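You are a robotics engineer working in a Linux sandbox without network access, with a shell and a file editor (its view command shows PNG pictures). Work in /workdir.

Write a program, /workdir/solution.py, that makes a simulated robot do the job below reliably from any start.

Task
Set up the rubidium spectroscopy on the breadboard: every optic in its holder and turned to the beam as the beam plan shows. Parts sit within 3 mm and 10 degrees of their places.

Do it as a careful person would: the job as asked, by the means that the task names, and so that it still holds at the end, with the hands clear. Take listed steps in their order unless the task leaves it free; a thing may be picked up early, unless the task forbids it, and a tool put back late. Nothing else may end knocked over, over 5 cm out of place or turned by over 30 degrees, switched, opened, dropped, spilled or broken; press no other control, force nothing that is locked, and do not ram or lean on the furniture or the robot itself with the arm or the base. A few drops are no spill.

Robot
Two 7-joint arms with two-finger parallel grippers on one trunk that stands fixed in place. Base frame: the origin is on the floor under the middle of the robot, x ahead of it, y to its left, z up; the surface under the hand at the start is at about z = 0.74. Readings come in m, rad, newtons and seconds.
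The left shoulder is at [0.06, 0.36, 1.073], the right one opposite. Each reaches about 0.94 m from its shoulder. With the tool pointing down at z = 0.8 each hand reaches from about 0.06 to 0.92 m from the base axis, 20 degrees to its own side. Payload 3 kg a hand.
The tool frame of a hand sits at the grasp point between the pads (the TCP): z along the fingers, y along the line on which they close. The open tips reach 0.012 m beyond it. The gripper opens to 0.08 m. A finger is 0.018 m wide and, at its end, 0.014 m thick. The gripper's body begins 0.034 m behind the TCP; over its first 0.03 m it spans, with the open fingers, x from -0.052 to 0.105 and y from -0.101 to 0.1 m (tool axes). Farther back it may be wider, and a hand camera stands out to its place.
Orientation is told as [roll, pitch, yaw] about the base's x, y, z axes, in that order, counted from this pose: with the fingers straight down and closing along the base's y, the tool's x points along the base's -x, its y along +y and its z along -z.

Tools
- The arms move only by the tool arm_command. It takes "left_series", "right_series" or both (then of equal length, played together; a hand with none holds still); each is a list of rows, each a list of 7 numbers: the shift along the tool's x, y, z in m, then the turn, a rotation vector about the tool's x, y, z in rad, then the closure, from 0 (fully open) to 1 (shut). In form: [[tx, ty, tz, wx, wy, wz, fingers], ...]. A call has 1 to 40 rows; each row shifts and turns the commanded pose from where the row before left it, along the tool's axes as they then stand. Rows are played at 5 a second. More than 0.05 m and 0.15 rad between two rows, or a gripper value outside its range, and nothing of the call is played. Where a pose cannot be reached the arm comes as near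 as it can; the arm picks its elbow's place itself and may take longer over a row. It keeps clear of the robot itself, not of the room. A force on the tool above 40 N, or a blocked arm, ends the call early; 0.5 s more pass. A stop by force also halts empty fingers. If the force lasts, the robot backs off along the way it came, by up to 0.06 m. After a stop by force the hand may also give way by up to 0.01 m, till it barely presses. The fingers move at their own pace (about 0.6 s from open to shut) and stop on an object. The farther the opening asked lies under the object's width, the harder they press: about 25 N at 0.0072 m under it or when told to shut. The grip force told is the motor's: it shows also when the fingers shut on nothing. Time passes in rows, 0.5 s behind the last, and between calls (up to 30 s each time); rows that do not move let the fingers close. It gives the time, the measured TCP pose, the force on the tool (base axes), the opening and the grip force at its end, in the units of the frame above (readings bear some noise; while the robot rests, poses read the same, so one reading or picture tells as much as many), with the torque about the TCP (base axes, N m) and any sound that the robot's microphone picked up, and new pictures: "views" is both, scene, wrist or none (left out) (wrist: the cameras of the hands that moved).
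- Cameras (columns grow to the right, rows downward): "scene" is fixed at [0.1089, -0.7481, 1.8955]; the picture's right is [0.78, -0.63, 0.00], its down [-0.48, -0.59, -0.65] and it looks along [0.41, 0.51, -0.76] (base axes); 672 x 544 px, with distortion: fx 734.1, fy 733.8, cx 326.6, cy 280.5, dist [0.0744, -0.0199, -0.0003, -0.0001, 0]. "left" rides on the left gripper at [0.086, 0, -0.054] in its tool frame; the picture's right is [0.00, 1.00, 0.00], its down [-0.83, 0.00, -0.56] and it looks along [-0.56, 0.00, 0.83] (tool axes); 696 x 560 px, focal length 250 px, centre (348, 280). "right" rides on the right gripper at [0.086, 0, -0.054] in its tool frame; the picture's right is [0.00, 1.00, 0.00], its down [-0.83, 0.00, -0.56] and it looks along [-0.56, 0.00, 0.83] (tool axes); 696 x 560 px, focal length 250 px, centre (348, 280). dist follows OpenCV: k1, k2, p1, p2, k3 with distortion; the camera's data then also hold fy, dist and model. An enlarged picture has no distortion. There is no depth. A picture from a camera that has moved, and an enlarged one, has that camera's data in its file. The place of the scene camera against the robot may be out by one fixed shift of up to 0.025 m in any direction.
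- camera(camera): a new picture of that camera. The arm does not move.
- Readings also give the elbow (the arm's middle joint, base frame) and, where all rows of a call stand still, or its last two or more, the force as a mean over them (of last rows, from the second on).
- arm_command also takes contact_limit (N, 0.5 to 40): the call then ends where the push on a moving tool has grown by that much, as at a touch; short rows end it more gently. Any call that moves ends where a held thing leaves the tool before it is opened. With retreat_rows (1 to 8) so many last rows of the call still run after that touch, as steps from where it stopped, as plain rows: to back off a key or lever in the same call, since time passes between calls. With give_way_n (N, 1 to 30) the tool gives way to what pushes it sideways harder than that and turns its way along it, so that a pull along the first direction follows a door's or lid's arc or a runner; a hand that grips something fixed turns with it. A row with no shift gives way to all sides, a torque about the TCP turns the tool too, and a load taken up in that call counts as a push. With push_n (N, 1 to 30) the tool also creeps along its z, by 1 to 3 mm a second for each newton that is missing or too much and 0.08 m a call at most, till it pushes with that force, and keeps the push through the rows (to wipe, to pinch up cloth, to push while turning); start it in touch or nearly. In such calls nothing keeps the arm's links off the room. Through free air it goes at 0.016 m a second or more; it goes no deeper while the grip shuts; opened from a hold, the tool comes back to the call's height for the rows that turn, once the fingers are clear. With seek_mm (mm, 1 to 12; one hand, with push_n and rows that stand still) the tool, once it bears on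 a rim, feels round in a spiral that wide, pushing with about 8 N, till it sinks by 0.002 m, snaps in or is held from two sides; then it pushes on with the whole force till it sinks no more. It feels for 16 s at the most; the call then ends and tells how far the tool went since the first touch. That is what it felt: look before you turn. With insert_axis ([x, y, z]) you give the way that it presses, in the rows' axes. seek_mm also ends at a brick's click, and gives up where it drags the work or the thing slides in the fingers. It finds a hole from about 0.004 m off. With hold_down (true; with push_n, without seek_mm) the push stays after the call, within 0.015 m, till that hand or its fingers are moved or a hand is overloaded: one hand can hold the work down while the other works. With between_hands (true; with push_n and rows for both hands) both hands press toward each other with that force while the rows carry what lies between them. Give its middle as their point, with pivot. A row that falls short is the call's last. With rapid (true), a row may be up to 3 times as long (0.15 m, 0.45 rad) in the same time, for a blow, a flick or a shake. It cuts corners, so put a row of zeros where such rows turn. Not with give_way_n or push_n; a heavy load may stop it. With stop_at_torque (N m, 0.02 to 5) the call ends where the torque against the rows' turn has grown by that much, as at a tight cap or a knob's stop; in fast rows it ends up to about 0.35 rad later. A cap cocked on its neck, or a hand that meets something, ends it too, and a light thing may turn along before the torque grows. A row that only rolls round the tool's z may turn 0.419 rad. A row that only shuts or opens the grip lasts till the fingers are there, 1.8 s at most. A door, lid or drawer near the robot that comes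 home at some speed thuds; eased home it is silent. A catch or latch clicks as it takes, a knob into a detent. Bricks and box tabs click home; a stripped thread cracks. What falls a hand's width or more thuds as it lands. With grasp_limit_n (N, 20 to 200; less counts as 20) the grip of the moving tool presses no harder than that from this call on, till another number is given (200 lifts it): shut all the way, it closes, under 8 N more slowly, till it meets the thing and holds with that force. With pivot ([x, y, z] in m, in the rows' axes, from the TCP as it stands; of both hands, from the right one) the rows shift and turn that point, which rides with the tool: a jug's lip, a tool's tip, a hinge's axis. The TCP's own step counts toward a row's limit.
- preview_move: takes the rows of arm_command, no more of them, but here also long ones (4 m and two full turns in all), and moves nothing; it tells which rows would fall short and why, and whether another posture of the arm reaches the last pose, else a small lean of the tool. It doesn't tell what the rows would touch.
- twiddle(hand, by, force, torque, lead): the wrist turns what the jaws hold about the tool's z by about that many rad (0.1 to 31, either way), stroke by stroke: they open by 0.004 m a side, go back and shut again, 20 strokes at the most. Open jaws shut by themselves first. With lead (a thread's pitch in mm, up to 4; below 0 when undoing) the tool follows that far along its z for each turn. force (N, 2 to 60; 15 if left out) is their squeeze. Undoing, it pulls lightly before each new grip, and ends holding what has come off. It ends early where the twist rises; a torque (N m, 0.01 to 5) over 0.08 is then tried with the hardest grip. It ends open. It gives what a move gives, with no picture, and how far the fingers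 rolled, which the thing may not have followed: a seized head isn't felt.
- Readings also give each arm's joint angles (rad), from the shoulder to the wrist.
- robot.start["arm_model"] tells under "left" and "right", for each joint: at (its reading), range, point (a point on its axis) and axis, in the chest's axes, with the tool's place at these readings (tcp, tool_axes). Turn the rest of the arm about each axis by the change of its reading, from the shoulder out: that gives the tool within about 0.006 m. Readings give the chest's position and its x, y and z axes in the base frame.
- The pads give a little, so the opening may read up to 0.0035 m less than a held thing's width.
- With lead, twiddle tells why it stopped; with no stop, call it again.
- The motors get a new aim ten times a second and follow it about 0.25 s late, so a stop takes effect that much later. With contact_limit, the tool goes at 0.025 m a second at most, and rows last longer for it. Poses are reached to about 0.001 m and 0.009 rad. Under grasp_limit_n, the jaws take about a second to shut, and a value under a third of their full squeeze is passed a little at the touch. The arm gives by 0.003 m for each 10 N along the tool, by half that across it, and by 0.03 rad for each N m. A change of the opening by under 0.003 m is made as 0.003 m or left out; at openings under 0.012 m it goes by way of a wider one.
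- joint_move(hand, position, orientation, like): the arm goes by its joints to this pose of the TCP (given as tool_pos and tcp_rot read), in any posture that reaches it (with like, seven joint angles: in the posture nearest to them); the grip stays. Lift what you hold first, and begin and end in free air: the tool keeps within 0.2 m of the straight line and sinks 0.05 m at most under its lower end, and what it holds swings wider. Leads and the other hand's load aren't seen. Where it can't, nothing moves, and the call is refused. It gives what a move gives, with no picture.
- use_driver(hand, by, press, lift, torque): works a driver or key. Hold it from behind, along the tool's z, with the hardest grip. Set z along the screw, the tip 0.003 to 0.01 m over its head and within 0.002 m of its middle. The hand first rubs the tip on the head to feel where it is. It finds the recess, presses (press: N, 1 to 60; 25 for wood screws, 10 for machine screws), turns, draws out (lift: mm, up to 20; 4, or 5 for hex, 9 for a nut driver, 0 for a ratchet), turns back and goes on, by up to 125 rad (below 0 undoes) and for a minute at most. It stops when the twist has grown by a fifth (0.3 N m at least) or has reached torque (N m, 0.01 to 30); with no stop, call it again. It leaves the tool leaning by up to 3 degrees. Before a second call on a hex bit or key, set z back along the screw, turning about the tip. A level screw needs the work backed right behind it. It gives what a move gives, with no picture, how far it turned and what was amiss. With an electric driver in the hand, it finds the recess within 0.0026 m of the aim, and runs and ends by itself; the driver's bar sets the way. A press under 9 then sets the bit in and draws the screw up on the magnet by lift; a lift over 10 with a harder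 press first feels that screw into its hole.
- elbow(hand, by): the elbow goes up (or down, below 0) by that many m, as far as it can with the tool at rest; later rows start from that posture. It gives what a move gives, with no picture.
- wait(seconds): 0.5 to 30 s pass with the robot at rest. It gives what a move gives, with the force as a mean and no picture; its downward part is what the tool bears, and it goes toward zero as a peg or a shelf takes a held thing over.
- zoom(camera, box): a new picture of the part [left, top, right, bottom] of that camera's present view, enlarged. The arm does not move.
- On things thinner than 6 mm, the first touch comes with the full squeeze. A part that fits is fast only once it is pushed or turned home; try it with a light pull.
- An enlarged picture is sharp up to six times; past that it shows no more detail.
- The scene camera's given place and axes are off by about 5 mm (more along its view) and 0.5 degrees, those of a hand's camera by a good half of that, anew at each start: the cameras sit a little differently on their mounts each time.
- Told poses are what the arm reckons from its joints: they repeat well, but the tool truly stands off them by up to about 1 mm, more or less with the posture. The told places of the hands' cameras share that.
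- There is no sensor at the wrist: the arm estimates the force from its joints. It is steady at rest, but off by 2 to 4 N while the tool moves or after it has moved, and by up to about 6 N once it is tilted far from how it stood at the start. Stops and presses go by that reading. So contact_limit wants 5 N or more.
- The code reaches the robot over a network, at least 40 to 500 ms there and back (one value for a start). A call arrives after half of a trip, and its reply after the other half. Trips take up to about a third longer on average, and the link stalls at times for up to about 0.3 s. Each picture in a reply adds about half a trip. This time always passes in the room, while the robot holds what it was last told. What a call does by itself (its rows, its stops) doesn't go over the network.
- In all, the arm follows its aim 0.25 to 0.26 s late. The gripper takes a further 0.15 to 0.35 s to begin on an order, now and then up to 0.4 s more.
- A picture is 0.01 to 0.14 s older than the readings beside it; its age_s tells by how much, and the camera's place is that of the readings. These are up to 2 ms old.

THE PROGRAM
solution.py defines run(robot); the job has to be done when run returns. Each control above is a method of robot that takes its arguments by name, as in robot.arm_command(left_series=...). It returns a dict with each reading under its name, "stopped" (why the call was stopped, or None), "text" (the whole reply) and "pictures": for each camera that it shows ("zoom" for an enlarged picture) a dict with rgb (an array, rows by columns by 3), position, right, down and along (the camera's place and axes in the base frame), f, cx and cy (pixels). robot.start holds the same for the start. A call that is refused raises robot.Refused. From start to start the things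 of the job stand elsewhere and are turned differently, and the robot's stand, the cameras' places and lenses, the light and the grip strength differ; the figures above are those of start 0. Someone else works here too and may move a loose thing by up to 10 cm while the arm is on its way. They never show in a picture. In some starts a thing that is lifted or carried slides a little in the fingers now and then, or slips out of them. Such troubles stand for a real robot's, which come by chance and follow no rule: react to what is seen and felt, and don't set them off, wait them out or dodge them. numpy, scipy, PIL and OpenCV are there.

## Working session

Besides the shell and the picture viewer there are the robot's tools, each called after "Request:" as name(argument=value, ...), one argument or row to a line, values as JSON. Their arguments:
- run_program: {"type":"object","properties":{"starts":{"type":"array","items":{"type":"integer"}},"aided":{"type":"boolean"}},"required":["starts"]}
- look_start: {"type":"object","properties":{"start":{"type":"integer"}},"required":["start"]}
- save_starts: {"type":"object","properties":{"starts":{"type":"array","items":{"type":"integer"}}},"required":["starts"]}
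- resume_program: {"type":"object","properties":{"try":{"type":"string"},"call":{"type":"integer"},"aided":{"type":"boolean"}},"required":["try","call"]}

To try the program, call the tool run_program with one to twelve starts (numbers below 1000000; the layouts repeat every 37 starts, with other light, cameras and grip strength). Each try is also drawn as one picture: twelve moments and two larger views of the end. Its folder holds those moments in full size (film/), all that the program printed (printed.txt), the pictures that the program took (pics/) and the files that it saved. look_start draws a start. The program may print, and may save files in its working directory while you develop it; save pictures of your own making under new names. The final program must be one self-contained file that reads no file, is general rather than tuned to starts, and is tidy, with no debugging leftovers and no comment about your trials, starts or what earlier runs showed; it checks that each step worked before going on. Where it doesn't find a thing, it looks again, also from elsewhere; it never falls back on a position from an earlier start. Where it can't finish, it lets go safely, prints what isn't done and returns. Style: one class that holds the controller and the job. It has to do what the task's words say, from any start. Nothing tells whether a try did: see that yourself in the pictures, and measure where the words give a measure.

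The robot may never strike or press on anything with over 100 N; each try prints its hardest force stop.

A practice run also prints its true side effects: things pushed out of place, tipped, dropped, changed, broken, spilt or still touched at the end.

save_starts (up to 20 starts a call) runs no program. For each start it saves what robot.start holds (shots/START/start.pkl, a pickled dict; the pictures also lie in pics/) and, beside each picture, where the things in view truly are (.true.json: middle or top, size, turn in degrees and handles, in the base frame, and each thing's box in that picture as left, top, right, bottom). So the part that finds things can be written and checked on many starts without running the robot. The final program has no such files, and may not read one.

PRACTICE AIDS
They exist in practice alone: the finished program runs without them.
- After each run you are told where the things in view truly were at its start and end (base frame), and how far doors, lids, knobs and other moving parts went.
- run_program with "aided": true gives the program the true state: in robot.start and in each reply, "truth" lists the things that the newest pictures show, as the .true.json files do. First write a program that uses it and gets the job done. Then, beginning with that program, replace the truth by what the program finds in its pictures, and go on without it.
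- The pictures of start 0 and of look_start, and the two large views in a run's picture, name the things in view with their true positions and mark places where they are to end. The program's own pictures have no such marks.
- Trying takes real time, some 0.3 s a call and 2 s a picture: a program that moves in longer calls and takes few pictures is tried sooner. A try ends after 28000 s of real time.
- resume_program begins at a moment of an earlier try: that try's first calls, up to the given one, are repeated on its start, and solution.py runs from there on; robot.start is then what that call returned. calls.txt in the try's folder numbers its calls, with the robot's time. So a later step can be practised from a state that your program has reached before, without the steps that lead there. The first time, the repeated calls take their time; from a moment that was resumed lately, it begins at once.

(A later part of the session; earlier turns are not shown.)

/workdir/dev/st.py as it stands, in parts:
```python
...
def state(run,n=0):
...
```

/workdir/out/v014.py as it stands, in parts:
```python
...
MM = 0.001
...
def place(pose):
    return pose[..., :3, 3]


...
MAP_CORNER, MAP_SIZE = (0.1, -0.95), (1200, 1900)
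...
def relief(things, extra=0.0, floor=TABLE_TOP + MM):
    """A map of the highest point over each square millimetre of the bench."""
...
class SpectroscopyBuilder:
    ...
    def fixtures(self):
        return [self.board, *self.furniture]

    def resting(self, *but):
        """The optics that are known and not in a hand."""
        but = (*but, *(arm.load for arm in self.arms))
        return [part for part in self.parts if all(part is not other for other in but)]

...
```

```bash
cd /workdir && cat src/f_steps.py
```

```text
    @staticmethod
    def among(noted, arm, tools):
        """Which poses are close to one that has been noted for the arm."""
        near = np.zeros(tools.shape[:-2], bool)
        for side, pose in noted:
            if side == arm.side:
                alike = (axes_of(tools) * axes_of(pose)).sum((-1, -2)) > 2.95
                near |= alike & (length(place(tools) - place(pose)) < 0.012)
        return near

    def spare_targets(self, part):
        """The poses in which an optic can wait: the cell on a flat top, the others in any socket or holder."""
        if part.kind == 'cell':
            return self.floor_targets(part, 20)
        return [target for seat in self.seats if seat.kind != 'cell' and not self.sits_in(part, seat)
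                for target in self.targets(part.kind, seat, True)]

    def floor_targets(self, part, most):
        """Poses in which an optic can be laid down on a free patch of the table or the board."""
        heights, steps = relief([*self.fixtures(), *self.resting(part)]), np.arange(-0.05, 0.051, 0.005)
        disc = grid_over(steps, steps, 0.0).reshape(-1, 3)
        spots = carry(self.board.pose, grid_over(np.arange(-0.12, 0.18, 0.01), np.arange(-0.53, 0.54, 0.01), 0.0))
        spots = spots.reshape(-1, 3) * (1, 1, 0)
        levels = -above(heights, spots[:, None] + disc[length(disc) < 0.051])
        spots[:, 2] = levels.min(1) - MM
        spots, chosen = spots[np.ptp(levels, axis=1) < MM], [place(part.pose)]
        while len(spots) and len(chosen) <= most:
            apart = length(spots[:, None] - chosen).min(1)
            spots = spots[apart > 0.04]
            chosen += list(spots[apart[apart > 0.04].argsort()[-1:]])
        middle = (part.body.corners.min(0) + part.body.corners.max(0)) / 2
        ways = [frame(-carry(way, middle) * (1, 1, 0)) @ way for way in resting_ways(part.kind)[:2]]
        return [Record(pose=unrolled(part.kind, frame(spot, about(Z, degrees)) @ way), seat=None, cost=0.0)
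                for spot in chosen[1:] for way in ways for degrees in range(0, 360, 45)]

    def moves(self, part, targets, others, limit, pose=None, arms=None, ways=None):
        """Yields the best move of an optic to each target that can be had within the limit, the cheapest first."""
        pose, arms, ways = part.pose if pose is None else pose, arms or self.arms, ways or approaches(part.kind)
        in_hand, things = any(arm.load is part for arm in arms), [*self.fixtures(), *others]
        optics, core = relief(others, floor=0.0), part.body.skin[::2, :3] - 0.004 * part.body.skin[::2, 3:6]
        targets = [target for target in targets if above(optics, carry(target.pose, part.body.skin[::2, :3])).min() > 0]
        if not targets or not (in_hand or above(optics, carry(pose, core)).min() > 0):
            return
        at_end = Record(tight=relief(things, -0.0012 if in_hand else 0.0), roomy=relief(things, 0.003))
        at_end.with_optic = at_end.tight
        at_start = Record(**{**vars(at_end), 'with_optic': relief([*things, Record(body=part.body, pose=pose)])})
        ways = [way for way in ways if in_hand or lean_of(axes_of(pose @ way.pose)) < 1.1]
        middles = np.array([way.pose for way in ways]).reshape(-1, 4, 4)
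        starts, ends = pose @ middles, np.array([target.pose for target in targets])[:, None] @ middles
        leans = np.where(lean_of(axes_of(ends)) < 1.2, 0.6 * lean_of(axes_of(ends)) ** 2, np.inf)
        leans += np.array([target.cost for target in targets])[:, None]
        if not in_hand:
            leans += 1.2 * lean_of(axes_of(starts)) ** 2
        awkward = np.array([np.where((stretch(arm, ends) < 0.71) & ~self.among(self.refused, arm, ends), leans, np.inf) for arm in arms])
        if not in_hand:
            awkward += np.array([np.where(self.among(self.refused, arm, starts), np.inf, strain(arm, starts, at_end.tight))
                                 for arm in arms])[:, None]
        bounds = awkward + [way.dislike for way in ways]
        queue = np.argwhere(bounds < limit)[np.argsort(bounds[bounds < limit], kind='stable')]
        first, best, done = {}, {}, np.zeros(len(targets), bool)
        while len(queue):
            batch, queue = queue[:60], queue[60:]
            for index, arm in enumerate(arms):
                _, goals, sides = batch[batch[:, 0] == index].T
                for goal, side, extra in zip(goals, sides, strain(arm, ends[goals, sides], at_end.tight)):
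                    way, base = with_holds(ways[side], part.body), awkward[index, goal, side] + extra
                    if side not in first:
                        first[side] = way.costs + (0 if in_hand else hand_costs(at_start, pose @ way.holds, way.gaps, way.width))
                    cheap = np.flatnonzero(base + first[side] < (best[goal].cost if goal in best else limit))
                    for some in np.split(cheap[np.argsort(first[side][cheap])], [3]):
                        some = some[base + first[side][some] < (best[goal].cost if goal in best else limit)]
                        costs = base + first[side][some] + hand_costs(at_end, targets[goal].pose @ way.holds[some], way.gaps[some], way.width)
                        if len(some) and costs.min() < (best[goal].cost if goal in best else limit):
                            hold = some[costs.argmin()]
                            best[goal] = Record(cost=costs.min(), part=part, arm=arm, target=targets[goal], way=way,
                                                hold=way.holds[hold], gap=way.gaps[hold])
            least = np.array([first[side].min(initial=np.inf) if side in first else way.dislike for side, way in enumerate(ways)])
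            ahead = awkward[tuple(queue.T)] + least[queue[:, 2]]
            for goal in sorted(best, key=lambda goal: best[goal].cost):
                if not done[goal] and best[goal].cost <= ahead.min(initial=np.inf) + 0.15:
                    done[goal] = True
                    yield best[goal]
            bar = np.array([best[goal].cost if goal in best else limit for goal in range(len(targets))])
            keep = ~done[queue[:, 1]] & (ahead < bar[queue[:, 1]])
            queue = queue[keep][np.argsort(ahead[keep], kind='stable')]
        yield from sorted((move for goal, move in best.items() if not done[goal]), key=lambda move: move.cost)

    def best_move(self, part, targets, others, limit, **options):
        return next(self.moves(part, targets, others, limit, **options), None)

    def finished_before(self, seat):
        """The optics that may already stand in their holders when the seat's turn comes."""
        return [other for other in self.holders if other.row <= seat.row and other is not seat]

    def goals(self, part, seat, stage):
        """Where an optic may go: 0 its holder, 1 spare seats that lead to that, 2 places to lie that lead to those."""
        if stage == 0:
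            return self.targets(part.kind, seat)
        if (id(part), stage) not in self.routes:
            earlier = self.finished_before(seat)
            if stage == 1:
                onward = [(move.target, move) for move in self.moves(part, self.spare_targets(part), earlier, 6, seat.pose)]
            else:
                onward = [(target, self.best_move(part, self.goals(part, seat, 1)[::2], earlier, 6, pose=target.pose))
                          for target in self.floor_targets(part, 6) if part.kind != 'cell']
            self.routes[id(part), stage] = [Record(pose=target.pose, seat=target.seat, cost=move.cost)
                                            for target, move in onward if move]
        return self.routes[id(part), stage]

    def in_the_way(self, part, targets, limit, spots):
        """The fewest optics round the spots that have to go before an optic can be brought to a target."""
        def apart(job):
            return min(length((carry(job[0].pose, job[0].body.head) - spot)[:2]) for spot in spots)

        def frees(jobs):
            return jobs and self.best_move(part, targets, self.resting(part, *(other for other, _ in jobs)), limit)

        jobs = self.open_jobs()
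        if limit == LIMITS[-1]:
            jobs += [(other, seat) for other, seat in product(self.parts, self.holders) if self.is_placed(other, seat)]
        blockers = sorted((job for job in jobs if job[0] is not part and apart(job) < 0.22), key=apart)
        if not frees(blockers):
            return []
        for job in blockers[::-1]:
            fewer = [other for other in blockers if other is not job]
            blockers = fewer if frees(fewer) else blockers
        return blockers

    def towards(self, part, targets, limit, depth):
        """A move that brings an optic to one of the targets, or that clears its way."""
        move = self.best_move(part, targets, self.resting(part), limit)
        if move or not (depth and targets):
            return move
        spots = [carry(part.pose, part.body.centre)]
        spots += [place(targets[0].pose)] * all(target.seat is targets[0].seat for target in targets)
        for blocker, seat in self.in_the_way(part, targets, limit, spots):
            for stage in (1, 2) if limit > LIMITS[1] else (1,):
                aside = [target for target in self.goals(blocker, seat, stage)
                         if min(length((place(target.pose) - spot)[:2]) for spot in spots) > 0.12]
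                move = blocker.moved < MOVES_EACH and self.towards(blocker, aside, limit, depth - 1)
                if move:
                    return move
        return None

    def is_handy(self, part, seat):
        """Will an optic still be easy to take when its turn comes?"""
        if part.handy is not part.pose and (part.kind == 'cell' or part.pose[2, 2] > 0.99):
            here = Record(pose=part.pose, seat=None, cost=0.0)
            if self.best_move(part, [here], self.finished_before(seat), LIMITS[0]):
                part.handy = part.pose
        return part.handy is part.pose

    def next_move(self):
        """The next thing to do. Optics that would get walled in are taken first, then the leaflet's rows in order."""
        self.routes = {}
        jobs = [(part, seat) for part, seat in self.open_jobs() if part.moved < MOVES_EACH and part.stuck is not part.pose]
        jobs.sort(key=lambda job: job[0].kind not in LOW_OPTICS)
        rows = sorted({seat.row for _, seat in jobs})
        early = [(part, seat) for part, seat in jobs if not self.is_handy(part, seat)
                 and not any(self.sits_in(part, other) for other in self.seats)]
        for group in (early, *([job for job in jobs if job[1].row == row] for row in rows)):
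            for limit, stage, depth, (part, seat) in product(LIMITS, range(3), (0, 2), group):
                if (stage or seat.row == rows[0] or group is not early) and (stage < 2 or limit > LIMITS[1]):
                    move = part.stuck is not part.pose and self.towards(part, self.goals(part, seat, stage), limit, depth)
                    if move:
                        return move
            for part, _ in group:
                part.stuck = part.pose
        return None
```

```bash
cd /workdir && cat src/g_steps.py; cat dev/hook.py dev/mk.sh dev/st.py
```

```text
    # ------------------------------------------------------------ taking

    def creep(self, arm, *poses):
        """Moves slowly and stops at a touch."""
        return self.follow(arm, poses, contact_limit=8)

    def still_as_known(self, views, point, *but):
        """Are the things round a point where they were? If not, they are found again."""
        places = self.surprises(views, point, *but)
        if places:
            self.look_again(places[:2])
        return not places

    def remeasure(self, move, views):
        """Fits the optic in close views and gives the move adjusted to that, or None."""
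        part = move.part
        if not self.refit(part, views) or self.doubted(part, self.clues(part, views[-1:])):
            self.look_again([carry(part.pose, part.body.centre)])
            return None
        if any(self.is_placed(part, seat) for seat in self.holders):
            return None
        for ways, more in (([move.way], 0.7), (None, 1.5)):
            option = self.best_move(part, [move.target], self.resting(part), move.cost + more, arms=[move.arm], ways=ways)
            if option:
                return option
        return None

    def inspect(self, move):
        """Looks at an optic from the side and from right over it; gives the move, with the hand over it, or None."""
        arm, part = move.arm, move.part
        self.free_hand(arm)
        centre, grasp = carry(part.pose, part.body.centre), part.pose @ move.hold
        eyes, views = [place(self.lifted(arm, grasp) @ CAMERA)], []
        for _ in range(1 if part.pose[2, 2] > 0.99 else 2):
            views.append(self.look_at(arm, centre, eyes, grasp))
            eyes.append(place(views[-1].pose))
        move = self.still_as_known(views, centre, part) and self.remeasure(move, views)
        for _ in range(3):
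            if not move:
                break
            grasp, goal = part.pose @ move.hold, move.target.pose @ move.hold
            if not self.in_reach(arm, [grasp, goal]):
                self.refused.append((arm.side, move.target.pose @ move.way.pose if self.in_reach(arm, [grasp])
                                     else part.pose @ move.way.pose))
                break
            if not self.come_over(arm, grasp):
                self.refused.append((arm.side, part.pose @ move.way.pose))
                self.untangle(arm)
                break
            self.set_gap(arm, move.gap)
            tips = carry(grasp, np.array(list(product((-0.01, 0.01), (-0.055, 0.055), [0.012]))))
            clearance = carry(part.pose, part.body.corners)[:, 2].max() + 0.012 - tips[:, 2].min()
            if not self.creep(arm, frame(Z * min(clearance, arm.aim[2, 3] - grasp[2, 3])) @ grasp):
                self.mishap(move)
                break
            views.append(self.picture(arm))
            way, move = move.way, self.still_as_known(views[-1:], centre, part) and self.remeasure(move, views)
            if move and move.way is way:
                return move
        return None

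    def mishap(self, move):
        """After a bump or an empty grip: looks again, and all over the bench if this grasp has failed before."""
        self.look_again([carry(move.part.pose, move.part.body.centre)],
                        self.among(self.failed, move.arm, move.part.pose @ move.way.pose))

    def take(self, planned):
        """Inspects and grips an optic; gives the move as made, or None. A grasp that fails twice is given up."""
        grasp = planned.part.pose @ planned.way.pose
        move = self.inspect(planned)
        if move and self.grip(move):
            return move
        (self.refused if self.among(self.failed, planned.arm, grasp) else self.failed).append((planned.arm.side, grasp))
        return None

    def grip(self, move):
        """Goes down round the optic and shuts the fingers; tells whether they hold it."""
        arm, grasp = move.arm, move.part.pose @ move.hold
        self.vouched = []
        if abs(self.gap(arm) - move.gap) > 0.002:
            self.set_gap(arm, move.gap)
        self.creep(arm, frame(Z * (arm.aim[2, 3] - grasp[2, 3])) @ grasp, grasp)
        off = place(inverse(self.tool(arm)) @ grasp)
        if length(off) < 0.003:
            self.set_gap(arm, 0)
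            if -0.004 < self.gap(arm) - move.way.width < 0.004:
                arm.load, arm.hold = move.part, frame(off * (1, 0, 1)) @ inverse(move.hold)
                return True
            self.set_gap(arm, max(move.gap, self.gap(arm) + 0.008))
        self.mishap(move)
        return False

    # ------------------------------------------------------------ putting

    def holding(self, arm):
        return self.gap(arm) > 0.004

    def measure_load(self, arm, view, seat=None):
        """Fits the optic in the fingers, where it may have slid or swung; tells how well the fit is borne out."""
        body, pose, axes = arm.load.body, view.tool @ arm.hold, axes_of(view.tool)
        view = Record(**{**vars(view), 'open': view.past_hand.copy()})
        if seat and seat.kind != 'cell':
            paint(view.open, view, seat.pose, seat.form.solids, 0)
        fits = [refine(body, pose, [view], (0.002, 0.0005, 0.001, 0.02, 0.06, 0.03), axes=axes)]
        starts = [nudged(pose, np.r_[axes @ (x, 0, z), axes[:, 1] * swung], place(view.tool))
                  for x, z, swung in product((-0.005, 0, 0.005), (0, 0.005, 0.01), (-0.2, 0, 0.2))]
        if arm.load.kind in ROUND_HEADS:
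            starts += list(rolled(arm.load.kind, fits[0][0], [-15, -10, -5, 5, 10, 15]))
        for start in starts:
            fitted, support = refine(body, start, [view], (0.004, 0.0005, 0.004, 0.02, 0.2, 0.03), axes=axes)
            fits.append((fitted, support - 0.04))
        fitted, support = max(fits, key=lambda fit: fit[1])
        arm.hold = inverse(view.tool) @ fitted
        return support

    def seat_view(self, arm, seat):
        """An enlarged picture of the load and its seat."""
        rim = carry(seat.pose, seat.form.corners[seat.form.corners[:, 2] > -0.02])
        return self.close_up(arm, np.r_[rim, carry(arm.aim @ arm.hold, arm.load.body.corners)])

    def sight_seat(self, arm, target):
        """The target's pose as a picture of the load over its seat shows it."""
        seat, view = target.seat, self.seat_view(arm, target.seat)
        self.measure_load(arm, view)
        slack = 0.0015 if seat.kind else 0.003
        fitted, support = refine(seat.form, seat.pose, [view], (slack, slack, 0.0002, 0.001, 0.001, 0.01))
        return fitted @ inverse(seat.pose) @ target.pose if support > 0.3 else target.pose

    def push_home(self, arm, goal, rim):
        """Goes slowly past a seat's rim, feeling for the bore if a post stops there; tells if it met the bottom."""
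        arm.aim = self.tool(arm)
        past = self.creep(arm, frame(Z * (arm.aim[2, 3] - goal[2, 3])) @ goal, frame(Z * (rim + 0.004)) @ goal) \
            and self.follow(arm, [frame(Z * (rim - 0.006)) @ goal], 0.0015, contact_limit=10)
        if not past and self.holding(arm) and arm.load.kind != 'cell' and abs(arm.aim[2, 3] - goal[2, 3] - rim) < 0.006:
            self.follow(arm, [arm.aim] * 2, push_n=10, seek_mm=4, insert_axis=[float(v) for v in -arm.aim[2, :3]])
            arm.aim = self.tool(arm)
        left = arm.aim[2, 3] - goal[2, 3]
        if not self.holding(arm) or left > rim - 0.004:
            return False
        return not self.follow(arm, [frame(-Z * (left + 0.008)) @ arm.aim], 0.002, contact_limit=8)

    def lower(self, arm, target):
        """Lowers the load into a seat or onto a top; tells whether it got all the way."""
        goal, seat = target.pose @ inverse(arm.hold), target.seat
        if seat is None:
            self.creep(arm, self.lifted(arm, goal), frame(-Z * MM) @ goal)
            return self.holding(arm) and self.tool(arm)[2, 3] - goal[2, 3] < 0.004
        rim = seat.form.corners[:, 2].max() - arm.load.body.corners[:, 2].min()
        hover = frame(Z * (rim + 0.01))
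        if not self.creep(arm, self.lifted(arm, goal), hover @ goal):
            return False
        for _ in range(3):
            sighted = self.sight_seat(arm, target)
            goal = sighted @ inverse(arm.hold)
            bears = self.push_home(arm, goal, rim)
            if not self.holding(arm):
                break
            self.measure_load(arm, self.seat_view(arm, seat), seat)
            pose = self.tool(arm) @ arm.hold
            off = place(pose) - place(sighted)
            if bears and abs(off[2]) < 0.003 and length(off) < 0.006 and self.is_level(arm.load.kind, pose):
                return True
            self.follow(arm, [frame(Z * (place(hover @ goal) - place(arm.aim))) @ arm.aim], 0.006)
        return False

    def release(self, move):
        """Opens the fingers, rises and looks at what was put down."""
        arm, part = move.arm, move.part
        arm.load, part.pose, self.vouched = None, unrolled(part.kind, move.target.pose), []
        self.set_gap(arm, move.gap)
        self.free_hand(arm)
        meant, there = part.pose, self.refit(part, [self.picture(arm)])
        shift = length(carry(part.pose, part.body.corners) - carry(meant, part.body.corners)).max()
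        part.pose = meant
        if not there or shift > 0.004:
            self.look_again([carry(part.pose, part.body.centre)])

    def with_load(self, move, failed):
        """The move as the optic now sits in the fingers: to its target, else to a spare seat or a free patch."""
        arm, part, width = move.arm, move.part, move.way.width
        holds = np.array([inverse(arm.hold)] * 2)
        way = Record(pose=holds[0], width=width, dislike=0, holds=holds, gaps=np.array([move.gap, width + 0.005]),
                     costs=np.array([0.0, 1.0]))
        for choices in (lambda: [move.target], lambda: self.spare_targets(part), lambda: self.floor_targets(part, 20)):
            targets = [target for target in choices() if all(length(place(target.pose) - spot) > 0.005 for spot in failed)]
            option = self.best_move(part, targets, self.resting(), LIMITS[-1], arms=[arm], ways=[way])
            if option:
                return option
        return None

    def deliver(self, move):
        """Carries the optic to its target and puts it there; if that fails, somewhere safe."""
        arm, way, failed = move.arm, move.way, []
        for _ in range(6):
            goal = move.target.pose @ inverse(arm.hold)
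            arrived = self.come_over(arm, goal)
            if not self.holding(arm):
                break
            if not arrived:
                self.refused += [(arm.side, goal), (arm.side, move.target.pose @ way.pose)]
            view = self.picture(arm)
            if self.measure_load(arm, view) < 0.2:
                break
            calm = self.still_as_known([view], place(goal))
            target, move = move.target, self.with_load(move, failed)
            if not (move and self.holding(arm)):
                break
            if calm and move.target is target:
                if self.lower(arm, target):
                    self.release(move)
                    return
                if not self.holding(arm):
                    break
                failed.append(place(target.pose))
                self.look_again([place(target.pose)], len(failed) == 2)
        self.let_go(arm)
        self.look_again([np.r_[place(arm.aim)[:2], BOARD_TOP]])

    def let_go(self, arm):
        """Sets down whatever the hand still holds on the nearest free patch, and opens the fingers."""
        if arm.load and self.holding(arm):
            spots = [place(target.pose) for target in self.floor_targets(arm.load, 40)]
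            spot = min(spots, default=place(arm.aim),
                       key=lambda spot: length(spot - place(arm.aim)) + length(spot - arm.shoulder))
            self.travel(arm, frame(spot, axes_of(arm.aim)))
            if self.holding(arm):
                self.creep(arm, frame(Z * (TABLE_TOP - arm.aim[2, 3])) @ arm.aim)
        if arm.load:
            self.forget(arm.load)
            self.set_gap(arm, self.gap(arm) + 0.015)
            arm.load = None
        self.rise(arm)

    # ------------------------------------------------------------ the whole job

    def check_board(self):
        """Measures every optic on the board once more, each from several sides."""
        views = []
        for x, y in ((0.05, 0.15), (0.03, 0.03), (-0.03, -0.14)):
            views += self.look_round(carry(self.board.pose, np.array([x, y, 0.06])))
        self.update(views, place(self.board.pose), 0.25)
        self.look_again([])

    def build(self):
        self.survey()
        self.look_again([])
        checked = False
        for _ in range(MOST_MOVES):
            move = self.next_move()
            if move:
                checked = False
                move = self.take(move)
                if move:
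                    move.part.moved += 1
                    self.deliver(move)
            elif checked:
                break
            else:
                self.check_board()
                checked = True

    def run(self):
        try:
            self.build()
        except (self.robot.Refused, RuntimeError) as trouble:
            print('Stopped early:', trouble)
        for arm in self.arms:
            self.let_go(arm)
            self.retire(arm)
        done = [index for index, seat in enumerate(self.holders) if any(self.is_placed(p, seat) for p in self.parts)]
        left = [kind for index, (kind, *_) in enumerate(PLAN) if index not in done]
        print('Not in place: ' + ', '.join(left) if left else 'All optics are in place.')


def run(robot):
    SpectroscopyBuilder(robot).run()


# ======== DEV HOOK (not part of the final file)
import pickle as _pk, time as _tm, traceback as _tb, os as _os
_NAMES={'rubidium vapour cell':'cell','mirror mount':'mirror','green lens holder':'lens','red beam collimator':'collimator','beam dump':'dump','orange photodiode':'photodiode','white iris':'iris','purple filter holder':'filter','splitter cube':'cube','blue waveplate':'blue waveplate','yellow waveplate':'yellow waveplate'}
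_LIMIT=2400
class _Watch(Exception): pass
class _Rec:
    def __init__(s,robot,keep=True):
        s.r=robot; s.start=robot.start; s.Refused=robot.Refused; s.n=0; s.truth=[]; s.clock=0; s.pics=0
        s.f=open('calls.pkl','wb') if keep else None; s.dump('start',{},robot.start); s.out=open('log.txt','w') if keep else None; s.t0=_tm.time()
    def dump(s,name,kw,r):
        if isinstance(r,dict):
            if r.get('truth'): s.truth=r['truth']
            s.clock=r.get('clock',s.clock); s.pics+=len(r.get('pictures') or {})
            if s.f: r={**r,'pictures':{k:{**p,'rgb':cv2.imencode('.png',p['rgb'],[cv2.IMWRITE_PNG_COMPRESSION,1])[1]} for k,p in (r.get('pictures') or {}).items()}}
        if s.f: _pk.dump((name,kw,r),s.f); s.f.flush()
    def say(s,*a):
        line=f'[{s.n} {s.clock:.0f}s {_tm.time()-s.t0:.0f}r] '+' '.join(map(str,a))
        if s.out: s.out.write(line+'\n'); s.out.flush()
        else: print(line,flush=True)
    def __getattr__(s,name):
        def call(**kw):
            s.n+=1
            if s.f and _tm.time()-s.t0>_LIMIT: raise _Watch()
            try: r=getattr(s.r,name)(**kw)
            except s.Refused as e: s.dump(name,kw,str(e)); s.say('REFUSED',name,e); raise
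            s.dump(name,kw,r)
            if r.get('stopped') and 'contact_limit' not in kw: s.say('STOPPED',name,r['stopped'])
            if name=='preview_move' and 'every row is in reach' not in r['text']: s.say('PREVIEW',r['text'][:300].replace('\n',' '))
            for l in r.get('text','').split('\n'):
                if 'heard' in l or 'sound' in l: s.say('TEXT',l[:300])
            return r
        return call
def _v(v,k=1e3): return '('+' '.join(f'{x*k:.1f}' for x in v)+')'
class _Dev(SpectroscopyBuilder):
    def say(s,*a): s.robot.say(*a)
    def err(s,kind,pose):
        T=[t for t in s.robot.truth if _NAMES.get(t['name'])==kind]
        if not T: return ''
        cs=SHAPES[kind].corners; cs=cs[cs[:,2]<{'iris':.077,'dump':.069}.get(kind,1)]; c=carry(pose,(cs.min(0)+cs.max(0))/2)
        t=min(T,key=lambda t:length(c-t['centre'])); m=180 if kind in TWO_WAYS else 360
        yaw=(np.degrees(np.arctan2(pose[1,0],pose[0,0]))-t['yaw']+m/2)%m-m/2
        return f"ERR{_v(c-t['centre'])} y{yaw:.0f} t{np.degrees(np.arccos(np.clip(pose[2,2],-1,1))):.0f}/{t['tilt']}"
    def next_move(s):
        if s.robot.f: _pk.dump((s.robot.n,dict(mounts=[a.mount for a in s.arms],board=s.board.pose,furn=[(f.side,len(f.body.solids)==1,f.pose) for f in s.furniture],parts=[(p.kind,p.pose) for p in s.parts])),open('states.pkl','ab'))
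        t=_tm.time(); m=super().next_move()
        if m:
            s.count=getattr(s,'count',0)+1
            if s.count>36: raise _Watch()
            seat=m.target.seat; to='floor' if seat is None else 'HOME' if seat.kind==m.part.kind else 'holder' if seat.kind else 'socket'
            s.say(f"MOVE {m.part.kind}>{to} {m.arm.name} c{m.cost:.1f} w{m.way.width*1e3:.0f} g{m.gap*1e3:.0f} lean{np.degrees(lean_of(axes_of(m.part.pose@m.hold))):.0f}/{np.degrees(lean_of(axes_of(m.target.pose@m.hold))):.0f} from{_v(place(m.part.pose))} t{_tm.time()-t:.0f}")
        return m
    def take_stock(s,views):
        super().take_stock(views); s.say('STOCK board',_v(place(s.board.pose)),'missing',s.missing(),[f'{p.kind[:4]}{p.score*100:.0f}' for p in s.parts],[f'{f.score:.2f}' for f in s.furniture])
    def remeasure(s,move,views):
        old=move.part.pose; r=super().remeasure(move,views); p=move.part
        s.say('  meas',len(views),'shift',_v(place(p.pose)-place(old)),s.err(p.kind,p.pose),f'c{r.cost:.1f}' if r else 'NONE'); return r
    def doubted(s,part,clues):
        r=super().doubted(part,clues)
        if r: s.say('  DOUBT',part.kind,len(clues),f'{rate(part.kind,part.pose[None],clues,0.002)[0]:.2f}',s.err(part.kind,part.pose))
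        return r
    def refit(s,part,views):
        g=settle(part.kind,part.pose,s.clues(part,views)); r=super().refit(part,views)
        if not r or g.score+g.support<0.45: s.say('  WEAK' if r else '  GONE',part.kind,len(views),f'sc{g.score:.2f} sup{g.support:.2f}',s.err(part.kind,part.pose))
        return r
    def look_again(s,points,everywhere=False):
        if points: s.say('  LOOK AGAIN',[_v(p) for p in points],everywhere)
        old={id(p):p.pose for p in s.parts}; keep=list(s.parts); super().look_again(points,everywhere)
        for p in s.resting():
            if id(p) not in old or length(place(p.pose)-place(old[id(p)]))>0.002: s.say('   now',p.kind,_v(place(p.pose)),f'up{p.pose[2,2]:.2f} s{p.score:.2f}','new' if id(p) not in old else 'shifted',s.err(p.kind,p.pose))
        if s.missing(): s.say('   MISSING',s.missing())
    def grip(s,move):
        r=super().grip(move); s.say('  grip',r,f'gap{s.gap(move.arm)*1e3:.1f} F{s.readings[move.arm.name+"_grip_force"]}'); return r
    def mishap(s,move):
        s.say('  MISHAP',_v(place(s.tool(move.arm))-place(move.part.pose@move.hold)),f'gap{s.gap(move.arm)*1e3:.1f}',s.readings['stopped']); super().mishap(move)
    def measure_load(s,arm,view,seat=None):
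        old=arm.hold; r=super().measure_load(arm,view,seat); c=arm.load.body.head
        s.say('  load',f's{r:.2f} d',_v(carry(arm.hold,c)-carry(old,c)),_v(turn_of(axes_of(arm.hold)@axes_of(old).T),57.3),f'gap{s.gap(arm)*1e3:.1f}',s.err(arm.load.kind,view.tool@arm.hold)); return r
    def sight_seat(s,arm,target):
        r=super().sight_seat(arm,target); s.say('  seat',_v(place(r)-place(target.pose))); s.goal=r@inverse(arm.hold); return r
    def creep(s,arm,*poses):
        r=super().creep(arm,*poses)
        if not r: s.say('  touch',_v(place(s.tool(arm))-place(poses[-1])),'F',s.readings[arm.name+'_contact_force'],str(s.readings['stopped'])[:40])
        return r
    def follow(s,arm,poses,stride=0.048,**kw):
        r=super().follow(arm,poses,stride,**kw)
        if 'seek_mm' in kw: s.say('  SEEK',_v(place(s.tool(arm))-place(poses[-1])),str(s.readings['stopped'])[28:70])
        return r
    def push_home(s,arm,goal,rim):
        r=super().push_home(arm,goal,rim); s.say('  home' if r else '  NOT HOME',_v(place(s.tool(arm))-place(goal)),'F',s.readings[arm.name+'_contact_force']); return r
    def come_over(s,arm,tool):
        r=super().come_over(arm,tool)
        if not r: s.say('  NO ROOM',arm.name,_v(place(s.tool(arm))-place(s.lifted(arm,tool))),s.readings[arm.name+'_joint angles'])
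        return r
    def lower(s,arm,target):
        r=super().lower(arm,target)
        if not r: s.say('  LOWER FAILED')
        return r
    def release(s,move):
        super().release(move); s.say('  put',s.err(move.part.kind,move.part.pose))
    def untangle(s,arm): s.say('  UNTANGLE',arm.name,_v(place(s.tool(arm)))); super().untangle(arm)
    def let_go(s,arm):
        if arm.load: s.say('  LET GO',arm.load.kind,f'gap{s.gap(arm)*1e3:.1f}',_v(place(s.tool(arm))))
        super().let_go(arm)
    def check_board(s):
        super().check_board()
        for seat in s.holders:
            ps=[p for p in s.parts if p.kind==seat.kind]
            if ps:
                p=min(ps,key=lambda p:length(place(p.pose)-place(seat.pose))); o=inverse(seat.pose)@p.pose; m=180 if p.kind in TWO_WAYS else 360
                s.say('  check',p.kind,_v(place(p.pose)-place(seat.pose)),f'y{(np.degrees(np.arctan2(o[1,0],o[0,0]))+m/2)%m-m/2:.1f}',s.is_placed(p,seat),s.err(p.kind,p.pose))
def run(robot,keep=True):
    r=_Rec(robot,keep)
    try: _Dev(r).run()
    except Exception: r.say(_tb.format_exc()); print(_tb.format_exc()[-700:])
    print('calls',r.n,'pics',r.pics,'clock',r.clock,'real',round(_tm.time()-r.t0),'MB',__import__('resource').getrusage(0).ru_maxrss//1024)
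#!/bin/bash
# mk.sh [final] : builds solution.py with (default) or without the dev hook
cd /workdir; dev/build.sh
if [ "$1" = final ]; then cp out/sol.py solution.py; else cat out/sol.py dev/hook.py > solution.py; fi
python -m py_compile solution.py && python -m pyflakes out/sol.py 2>/dev/null; wc -l solution.py
# state(run,n): builder as it was at call n; views(b,run,ns)
from replay import *
from solh import _NAMES
def pack(b): return dict(mounts=[a.mount for a in b.arms],board=b.board.pose,furn=[(f.side,len(f.body.solids)==1,f.pose) for f in b.furniture],parts=[(p.kind,p.pose) for p in b.parts])
def state(run,n=0):
    fn=f'/workdir/runs/{run}/states.pkl'
    if not os.path.exists(fn):
        class K(recorded(run)._Dev):
            def next_move(s): raise Done('survey')
        pickle.dump((0,pack(replay(run,999,K))),open(fn,'wb'))
    S=None
    with open(fn,'rb') as f:
        while True:
            try: k,s=pickle.load(f)
            except EOFError: break
            if S is None or k<=n: S=s
    class R:
        class Refused(Exception): pass
        def say(s,*a): print(*a)
    r=R(); r.start=decode(next(calls(run))[2]); r.truth=[]; r.f=None; b=Dev(r)
    for a,m in zip(b.arms,S['mounts']): a.mount=m
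    b.board=Record(body=BOARD,pose=S['board']); b.furnish([Record(body=CARD if c else STANDS[sd],pose=P,side=sd) for sd,c,P in S['furn']])
    b.parts=[Record(kind=k,body=SHAPES[k],pose=P,moved=0,handy=None,stuck=None,score=0) for k,P in S['parts']]
    return b
def views(b,run,ns):
    V=[]
    for n,(name,kw,rep) in enumerate(calls(run)):
        if isinstance(rep,dict):
            if 'left_tool_pos' in rep: b.readings=rep
            if rep.get('truth'): b.robot.truth=rep['truth']
            if n in ns and rep['pictures']:
                k,p=list(decode(rep)['pictures'].items())[0]; V.append(b.view_of([a for a in b.arms if a.name==kw['camera']][0],p)); V[-1].n=n
        if n>=max(ns): return V
def lying_pose(kind,t):
    "rough"
    return None
def show(V,things,size=330,pad=0.06):
    ims=[]
    for v in V:
        c,d=project(v,carry(things[0][1],things[0][0].centre)); h=pad*v.f/d; k=size/(2*h); off=c-h
        im=cv2.warpAffine(rgb_of(v),np.array([[k,0,(.5-off[0])*k-.5],[0,k,(.5-off[1])*k-.5]]),(size,size))
        for (body,P),col in zip(things,((0,255,0),(255,0,0),(255,255,0))): dr(v,body,P,im,k,col,off)
        ims.append(im)
    sheet(ims,min(len(ims),4),name='/workdir/out/a.png')
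```

```bash
cd /workdir && sed -n 36,100p src/e_job.py; cat dev/ed.py dev/lg.sh dev/tl.py dev/pic.py dev/t9.py; ls runs runs/014_start8; du -sh runs; df -h /workdir | tail -1; nproc
```

```text
        arm.aim = self.tool(arm)
        arm.lens = inverse(arm.aim) @ develop(self.readings['pictures'][name], arm.mount, []).told
        return arm

    def tool(self, arm):
        axes = Rotation.from_euler('xyz', self.readings[arm.name + '_tcp_rot']).as_matrix() @ DOWN
        return frame(self.readings[arm.name + '_tool_pos'], axes)

    def gap(self, arm):
        return self.readings[arm.name + '_finger_gap']

    @staticmethod
    def rows_through(poses, closure, stride=0.048, twist=0.145):
        """Rows that lead from the first pose through the others."""
        rows = []
        for start, end in zip(poses, poses[1:]):
            step = inverse(start) @ end
            turning = turn_of(axes_of(step))
            count = int(max(length(place(step)) / stride, length(turning) / twist)) + 1
            rows += [[*map(float, turn(-turning * k / count) @ place(step) / count), *map(float, turning / count),
                      closure] for k in range(count)]
        return rows

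    def follow(self, arm, poses, stride=0.048, **options):
        """Moves the tool through the poses; tells whether it came to the last."""
        rows = self.rows_through([arm.aim, *poses], arm.closure, stride)
        for first in range(0, len(rows), 40):
            self.readings = self.robot.arm_command(**{arm.name + '_series': rows[first:first + 40]}, views='none',
                                                   **options)
            if self.readings['stopped']:
                break
        off = inverse(poses[-1]) @ self.tool(arm)
        arrived = not self.readings['stopped'] and length(place(off)) < 0.004 and length(turn_of(axes_of(off))) < 0.04
        trust = 0.3 if len(rows) > 3 else 0.0
        arm.aim = poses[-1] @ frame(place(off) * trust, turn(turn_of(axes_of(off)) * trust)) if arrived else self.tool(arm)
        return arrived

    def set_gap(self, arm, gap):
        arm.closure = float(np.clip(1 - gap / FULL_GAP, 0, 1))
        return self.follow(arm, [arm.aim])

    def lifted(self, arm, tools):
        """The poses raised as far as needed for the hand, the wrist and the load to pass over everything."""
        corners = np.concatenate([one.corners for one in (*HAND, FINGERS[1][0], FINGERS[-1][0])])
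        corners = np.r_[corners, corners[-16:] + Y * FULL_GAP / 2, corners[-16:] - Y * FULL_GAP / 2,
                        about(Z, np.arange(0, 360, 30)) @ (0.15, 0, -0.207)]
        if arm.load:
            corners = np.r_[corners, carry(arm.hold, arm.load.body.corners)]
        return frame(Z * np.maximum(CLEAR_HEIGHT - carry(tools, corners)[..., 2].min(-1), 0)[..., None]) @ tools

    def route(self, arm, start, goal):
        """Poses from one raised pose to another that keep off the cards."""
        start, goal = bearing(arm, start), bearing(arm, goal)
        cards = relief([thing for thing in self.furniture if thing.body is CARD])
        for bow in np.arange(0, 0.2, 0.03):
            span = goal - start
            count = int(max((length(span[:3]) + 3 * bow) / 0.046, length(span[3:]) / 0.135)) + 1
            share = np.arange(1, count + 1)[:, None] / count
            back = bow * np.minimum(1, 4 * np.minimum(share, 1 - share))
            poses = self.lifted(arm, frame(-X * back) @ tool_at(start + span * share))
            load = carry(poses @ arm.hold, arm.load.body.corners) if arm.load else place(poses)
            if hand_clear(cards, poses[:-1], FULL_GAP * (1 - arm.closure)).all() and above(cards, load).min() > 0:
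                break
        return list(poses)

c,d,e,f,g,h=['/workdir/'+x for x in ('src/c_vision.py','src/d_grasp.py','src/e_job.py','src/f_steps.py','src/g_steps.py','dev/hook.py')]
a_,b_='/workdir/src/a_geometry.py','/workdir/src/b_models.py'
def sub(f,a,b):
    s=open(f).read(); assert s.count(a)==1,(f,a,s.count(a)); open(f,'w').write(s.replace(a,b))
def between(f,a,b,new):
    s=open(f).read(); assert s.count(a)==1,(a,s.count(a)); i=s.index(a); j=s.index(b,i+1) if b else len(s); open(f,'w').write(s[:i]+new+s[j:])
#!/bin/bash
# lg.sh run : the unusual lines of a log
egrep -v "  (meas [0-9] shift .* c[0-9.]+$|load s0.[4-9]|seat|put|check .* True|grip True|home)|STOPPED arm_command stopped in row 2 .*it sank|MOVE .* c0.[0-9] .*lean0.0" /workdir/runs/$1/log.txt | cut -c1-${2:-150}
# timeline of a thing's truth: tl.py run name [from to]
import sys,pickle,numpy as np
run,name=sys.argv[1:3]; lo,hi=map(int,sys.argv[3:5]) if len(sys.argv)>3 else (0,9999)
last=None
with open(f'/workdir/runs/{run}/calls.pkl','rb') as f:
    for n in range(9999):
        try: nm,kw,r=pickle.load(f)
        except EOFError: break
        if not isinstance(r,dict) or not lo<=n<=hi: continue
        T=[(tuple(t['centre']),t['yaw'],t['tilt']) for t in r.get('truth') or [] if name in t['name']]
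        ch=T and T!=last
        if ch or len(sys.argv)>5:
            side='left' if 'left_series' in kw or kw.get('camera')=='left' else 'right'
            print(n,nm[:4],side[0],r.get('clock'),r.get(side+'_tool_pos'),r.get(side+'_tcp_rot'),r.get(side+'_finger_gap'),T if ch else '',str(r.get('stopped') or '')[:40])
        if T: last=T
# pic.py run n1 n2 ... : contact sheet of the pictures of these calls
import sys,pickle,cv2,numpy as np
sys.path.insert(0,'/workdir/dev')
run=sys.argv[1]; want=list(map(int,sys.argv[2:])); ims=[]
with open(f'/workdir/runs/{run}/calls.pkl','rb') as f:
    for n in range(max(want)+1):
        nm,kw,r=pickle.load(f)
        if n in want:
            for k,p in r['pictures'].items():
                im=cv2.resize(cv2.imdecode(p['rgb'],1),(696,560))[...,::-1].copy(); cv2.putText(im,f'{n} {k}',(5,20),0,.7,(0,0,255),2); ims.append(im)
while len(ims)%2: ims.append(ims[0]*0)
cv2.imwrite('/workdir/out/a.png',np.vstack([np.hstack(ims[i:i+2]) for i in range(0,len(ims),2)]))
from t8 import *
def topmap(b,marks=()):
    h=relief([*b.fixtures(),*b.resting()]); c=place(b.board.pose)
    x0,y0=((c[:2]-MAP_CORNER)/MM).astype(int); sub=h[x0-230:x0+300,max(y0-620,0):y0+620]
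    im=cv2.applyColorMap(np.clip((sub-0.74)/0.11*255,0,255).astype(np.uint8),cv2.COLORMAP_TURBO)[::-1,::-1].copy()
    for p in b.parts:
        q=((carry(p.pose,p.body.head)[:2]-c[:2])/MM).astype(int); cv2.putText(im,p.kind[:4],(620-q[1]-15,300-q[0]-25),0,.45,(255,255,255),1,cv2.LINE_AA)
    cv2.putText(im,'%.3f %.3f'%tuple(c[:2]),(5,15),0,.5,(255,255,255))
    return im
if __name__=='__main__':
    cv2.imwrite('out/a.png',np.vstack([topmap(builder(int(s))) for s in sys.argv[1:]]))
runs:
002_start1
003_start0
004_start0
005_start0
006_start0
007_start0
007_start1
007_start10
007_start11
007_start2
007_start3
007_start4
007_start5
007_start6
007_start7
007_start8
007_start9
008_start1
009_start1
010_start1
011_start1
012_start1
013_start1
013_start2
013_start4
013_start6
014_start0
014_start3
014_start7
014_start8

runs/014_start8:
calls.pkl
calls.txt
film
film.png
log.txt
pics
printed.txt
solution.py
states.pkl
2.6G	runs
/dev/vda        252G  4.6G   77G   6% /
2
```

```bash
cd /workdir && cut -c1-170 runs/014_start8/log.txt | grep -v '  load\|  seat\|  home\|  meas\|  check' | tail -80
```

```text
[30 56s 146r] STOCK board (685.3 -38.8 753.0) missing [] ['coll50', 'phot47', 'yell53', 'lens42', 'cube41', 'filt44', 'blue40', 'cell35', 'mirr57', 'mirr52', 'mirr40', 'm
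[30 56s 153r] MOVE cube>socket left c1.9 w34 g49 lean0/0 from(710.7 93.0 753.5) t7
[40 107s 187r]   grip True gap33.5 F43.2
[53 134s 221r]   put ERR(0.0 0.6 0.4) y-1 t0/0
[53 134s 224r] MOVE blue waveplate>socket left c2.0 w38 g52 lean32/64 from(624.4 405.7 747.3) t3
[64 158s 247r]   grip True gap36.7 F42.9
[77 188s 287r]   put ERR(0.8 0.3 -0.2) y-1 t0/0
[77 188s 289r] MOVE filter>socket right c0.8 w36 g51 lean30/30 from(830.4 -17.3 740.5) t3
[87 214s 316r]   grip True gap35.6 F43.1
[100 245s 367r]   put ERR(0.4 2.2 -0.0) y1 t0/0
[100 245s 370r] MOVE collimator>HOME right c0.5 w30 g45 lean15/15 from(635.4 -136.6 753.4) t2
[109 269s 392r]   grip True gap29.7 F43.3
[122 295s 431r]   put ERR(0.3 1.2 0.0) y0 t0/0
[122 295s 431r] MOVE iris>HOME left c0.1 w38 g52 lean15/15 from(592.2 274.5 751.5) t0
[132 320s 453r]   grip True gap36.0 F42.5
[133 322s 456r] STOPPED arm_command stopped in row 9 (left hand): the held thing left the tool; the commanded pose is now the measured one
[133 322s 456r]   NO ROOM left (-189.0 198.4 -12.7) [-0.738, 0.234, 0.848, 2.426, -0.34, 0.326, -1.546]
[133 322s 456r]   LET GO iris gap0.0 (590.5 274.0 912.1)
[134 324s 457r]   LOOK AGAIN ['(590.5 274.0 753.0)'] False
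[142 334s 471r]   DOUBT cell 3 -0.28 ERR(-64.6 58.0 6.9) y75 t14/113
[172 393s 547r] STOCK board (685.3 -38.8 753.0) missing [] ['coll50', 'phot47', 'yell53', 'lens42', 'cube41', 'filt44', 'blue40', 'mirr57', 'mirr52', 'mirr40', 'mirr37', 
[172 393s 547r]    now iris (602.8 269.5 751.5) up1.00 s0.41 new ERR(-0.2 1.3 0.5) y-1 t0/0
[172 393s 547r]    now cell (902.6 -129.5 752.7) up1.00 s0.41 new ERR(-0.4 1.5 -0.3) y0 t1/113
[172 393s 557r] MOVE iris>HOME left c0.1 w38 g52 lean15/15 from(602.8 269.5 751.5) t10
[182 435s 590r]   grip True gap36.0 F43.5
[190 454s 616r] STOPPED arm_command stopped in row 2 (left hand): it sank and bears again, or is held from two sides; the commanded pose is now the measured one
[190 454s 616r]   SEEK (-0.7 -0.2 -22.3) : it sank and bears again, or is held from
[196 463s 627r]   put ERR(0.2 1.2 0.0) y0 t0/0
[196 463s 628r] MOVE mirror>HOME left c0.7 w38 g53 lean30/30 from(827.4 128.1 740.4) t0
[205 480s 643r]   grip True gap37.7 F42.7
[218 507s 680r]   put ERR(-0.8 0.2 0.0) y0 t0/0
[218 507s 680r] MOVE dump>HOME left c0.4 w23 g38 lean0/0 from(633.4 -27.4 753.2) t0
[227 524s 696r]   grip True gap20.9 F42.9
[228 526s 699r] STOPPED arm_command stopped in row 8 (left hand): the held thing left the tool; the commanded pose is now the measured one
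[228 526s 699r]   NO ROOM left (-104.9 -50.5 -35.4) [0.318, 0.654, 0.325, 1.639, -0.26, 0.885, -0.171]
[228 526s 699r]   LET GO dump gap0.0 (630.7 -24.3 889.9)
[229 528s 699r]   LOOK AGAIN ['(630.7 -24.3 753.0)'] False
[238 545s 722r]    now dump (627.8 -0.9 758.8) up0.23 s0.43 new ERR(-0.5 0.6 0.4) y-0 t77/78
[238 545s 774r] MOVE cube>HOME left c0.2 w34 g49 lean0/0 from(573.1 360.9 752.2) t52
[249 600s 814r]   grip True gap33.3 F42.5
[262 627s 851r]   put ERR(0.3 1.2 0.4) y0 t0/0
[262 627s 852r] MOVE mirror>HOME left c0.1 w38 g53 lean0/0 from(608.2 65.2 753.5) t1
[271 644s 866r]   grip True gap37.7 F42.9
[284 670s 900r]   put ERR(0.2 0.2 0.0) y1 t0/0
[284 670s 900r] MOVE blue waveplate>HOME left c0.0 w38 g52 lean0/0 from(648.8 354.2 751.5) t1
[293 687s 916r]   grip True gap36.5 F42.6
[306 716s 950r]   put ERR(0.2 1.2 -0.2) y0 t0/0
[306 716s 951r] MOVE yellow waveplate>HOME right c0.0 w38 g52 lean1/0 from(745.4 -146.6 753.5) t0
[316 739s 970r]   grip True gap36.5 F42.4
[329 764s 1001r]   put ERR(0.3 1.2 -0.2) y0 t0/0
[329 764s 1003r] MOVE filter>HOME right c0.1 w36 g51 lean0/0 from(631.8 -451.0 751.3) t2
[338 781s 1018r]   grip True gap35.7 F42.7
[351 806s 1060r]   put ERR(0.3 1.2 0.0) y-1 t0/0
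[351 806s 1061r] MOVE mirror>HOME right c0.1 w38 g53 lean0/0 from(518.3 -202.1 740.3) t1
[360 824s 1080r]   grip True gap37.7 F43.1
[373 851s 1124r]   put ERR(0.4 2.1 0.0) y0 t0/0
[373 851s 1124r] MOVE mirror>HOME left c0.1 w38 g53 lean0/0 from(506.8 -64.0 740.4) t1
[383 874s 1145r]   grip True gap37.7 F42.6
[396 900s 1180r]   put ERR(1.2 0.1 0.0) y0 t0/0
[396 900s 1181r] MOVE lens>HOME right c0.2 w38 g52 lean15/15 from(841.6 -259.6 740.5) t0
[398 910s 1188r]   UNTANGLE right (792.0 -220.8 902.0)
[401 917s 1194r]   GONE lens 1 sc0.00 sup0.00 ERR(0.4 1.3 0.4) y2 t0/0
[401 917s 1194r]   LOOK AGAIN ['(841.3 -259.7 790.0)'] False
[409 933s 1211r] MOVE lens>HOME right c0.2 w38 g52 lean15/15 from(841.5 -259.4 740.4) t1
[418 952s 1229r]   grip True gap36.7 F42.7
[431 978s 1264r]   put ERR(0.3 1.1 -0.1) y0 t0/0
[431 978s 1265r] MOVE photodiode>HOME left c0.8 w32 g40 lean0/0 from(643.2 200.9 740.4) t0
[441 998s 1281r]   grip True gap31.6 F43.6
[454 1024s 1317r]   put ERR(0.3 0.4 -0.3) y0 t0/0
```

```bash
cd /workdir && cat dev/t8.py | head -60; cat > dev/t20.py <<'E'
from st import *
import sys
def topmap(b,k=1):
    h=relief([*b.fixtures(),*b.resting()]); c=place(b.board.pose)
    x0,y0=((c[:2]-MAP_CORNER)/MM).astype(int); sub=h[x0-230:x0+300,max(y0-400,0):y0+400]
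    im=cv2.applyColorMap(np.clip((sub-0.74)/0.11*255,0,255).astype(np.uint8),cv2.COLORMAP_TURBO)[::-1,::-1].copy()
    return cv2.resize(im,None,fx=1.5,fy=1.5)
if __name__=='__main__':
    b=state(sys.argv[1],int(sys.argv[2]))
    cv2.imwrite('/workdir/out/a.png',topmap(b))
E
cd dev && python t20.py 014_start8 238
```

```text
# offline planner test: plays the plan out with perfect moves
from off import *
class Fake:
    class Refused(Exception): pass
def builder(s):
    r=Fake(); r.start=pickle.load(open(f'/workdir/shots/{s}/start.pkl','rb'))
    b=SpectroscopyBuilder(r); B,mounts,F=pickle.load(open(f'/workdir/out/f{s}.pkl','rb'))
    b.board=Record(body=BOARD,pose=B); b.furnish([Record(body=CARD if c else STANDS[sd],pose=P,side=sd) for sd,c,P in F])
    b.parts=[Record(kind=k,body=SHAPES[k],pose=P,moved=0,handy=None,stuck=None) for k,P in pickle.load(open(f'/workdir/out/p{s}.pkl','rb'))]
    return b
def tell(m):
    seat=m.target.seat; g=m.part.pose@m.hold; e=m.target.pose@m.hold
    to='floor' if seat is None else ('HOME' if seat.kind==m.part.kind else 'holder' if seat.kind else 'socket')
    return f"{m.part.kind[:4]}>{to}:{m.arm.name[0]}{m.cost:.1f}"+(f"(w{m.way.width*1e3:.0f} l{np.degrees(lean_of(axes_of(g))):.0f}/{np.degrees(lean_of(axes_of(e))):.0f})" if m.cost>0.9 else '')
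if __name__=='__main__':
  for s in map(int,sys.argv[1:]):
    b=builder(s); t0=time.time(); o=[]; worst=0
    for k in range(40):
        t1=time.time(); m=b.next_move(); worst=max(worst,time.time()-t1)
        if not m: break
        o.append(tell(m)); m.part.pose=unrolled(m.part.kind,m.target.pose); m.part.moved+=1
    print(s,len(o),'left',[p.kind for p,_ in b.open_jobs()],' '.join(o),f't{time.time()-t0:.0f} worst{worst:.0f}',flush=True)
```

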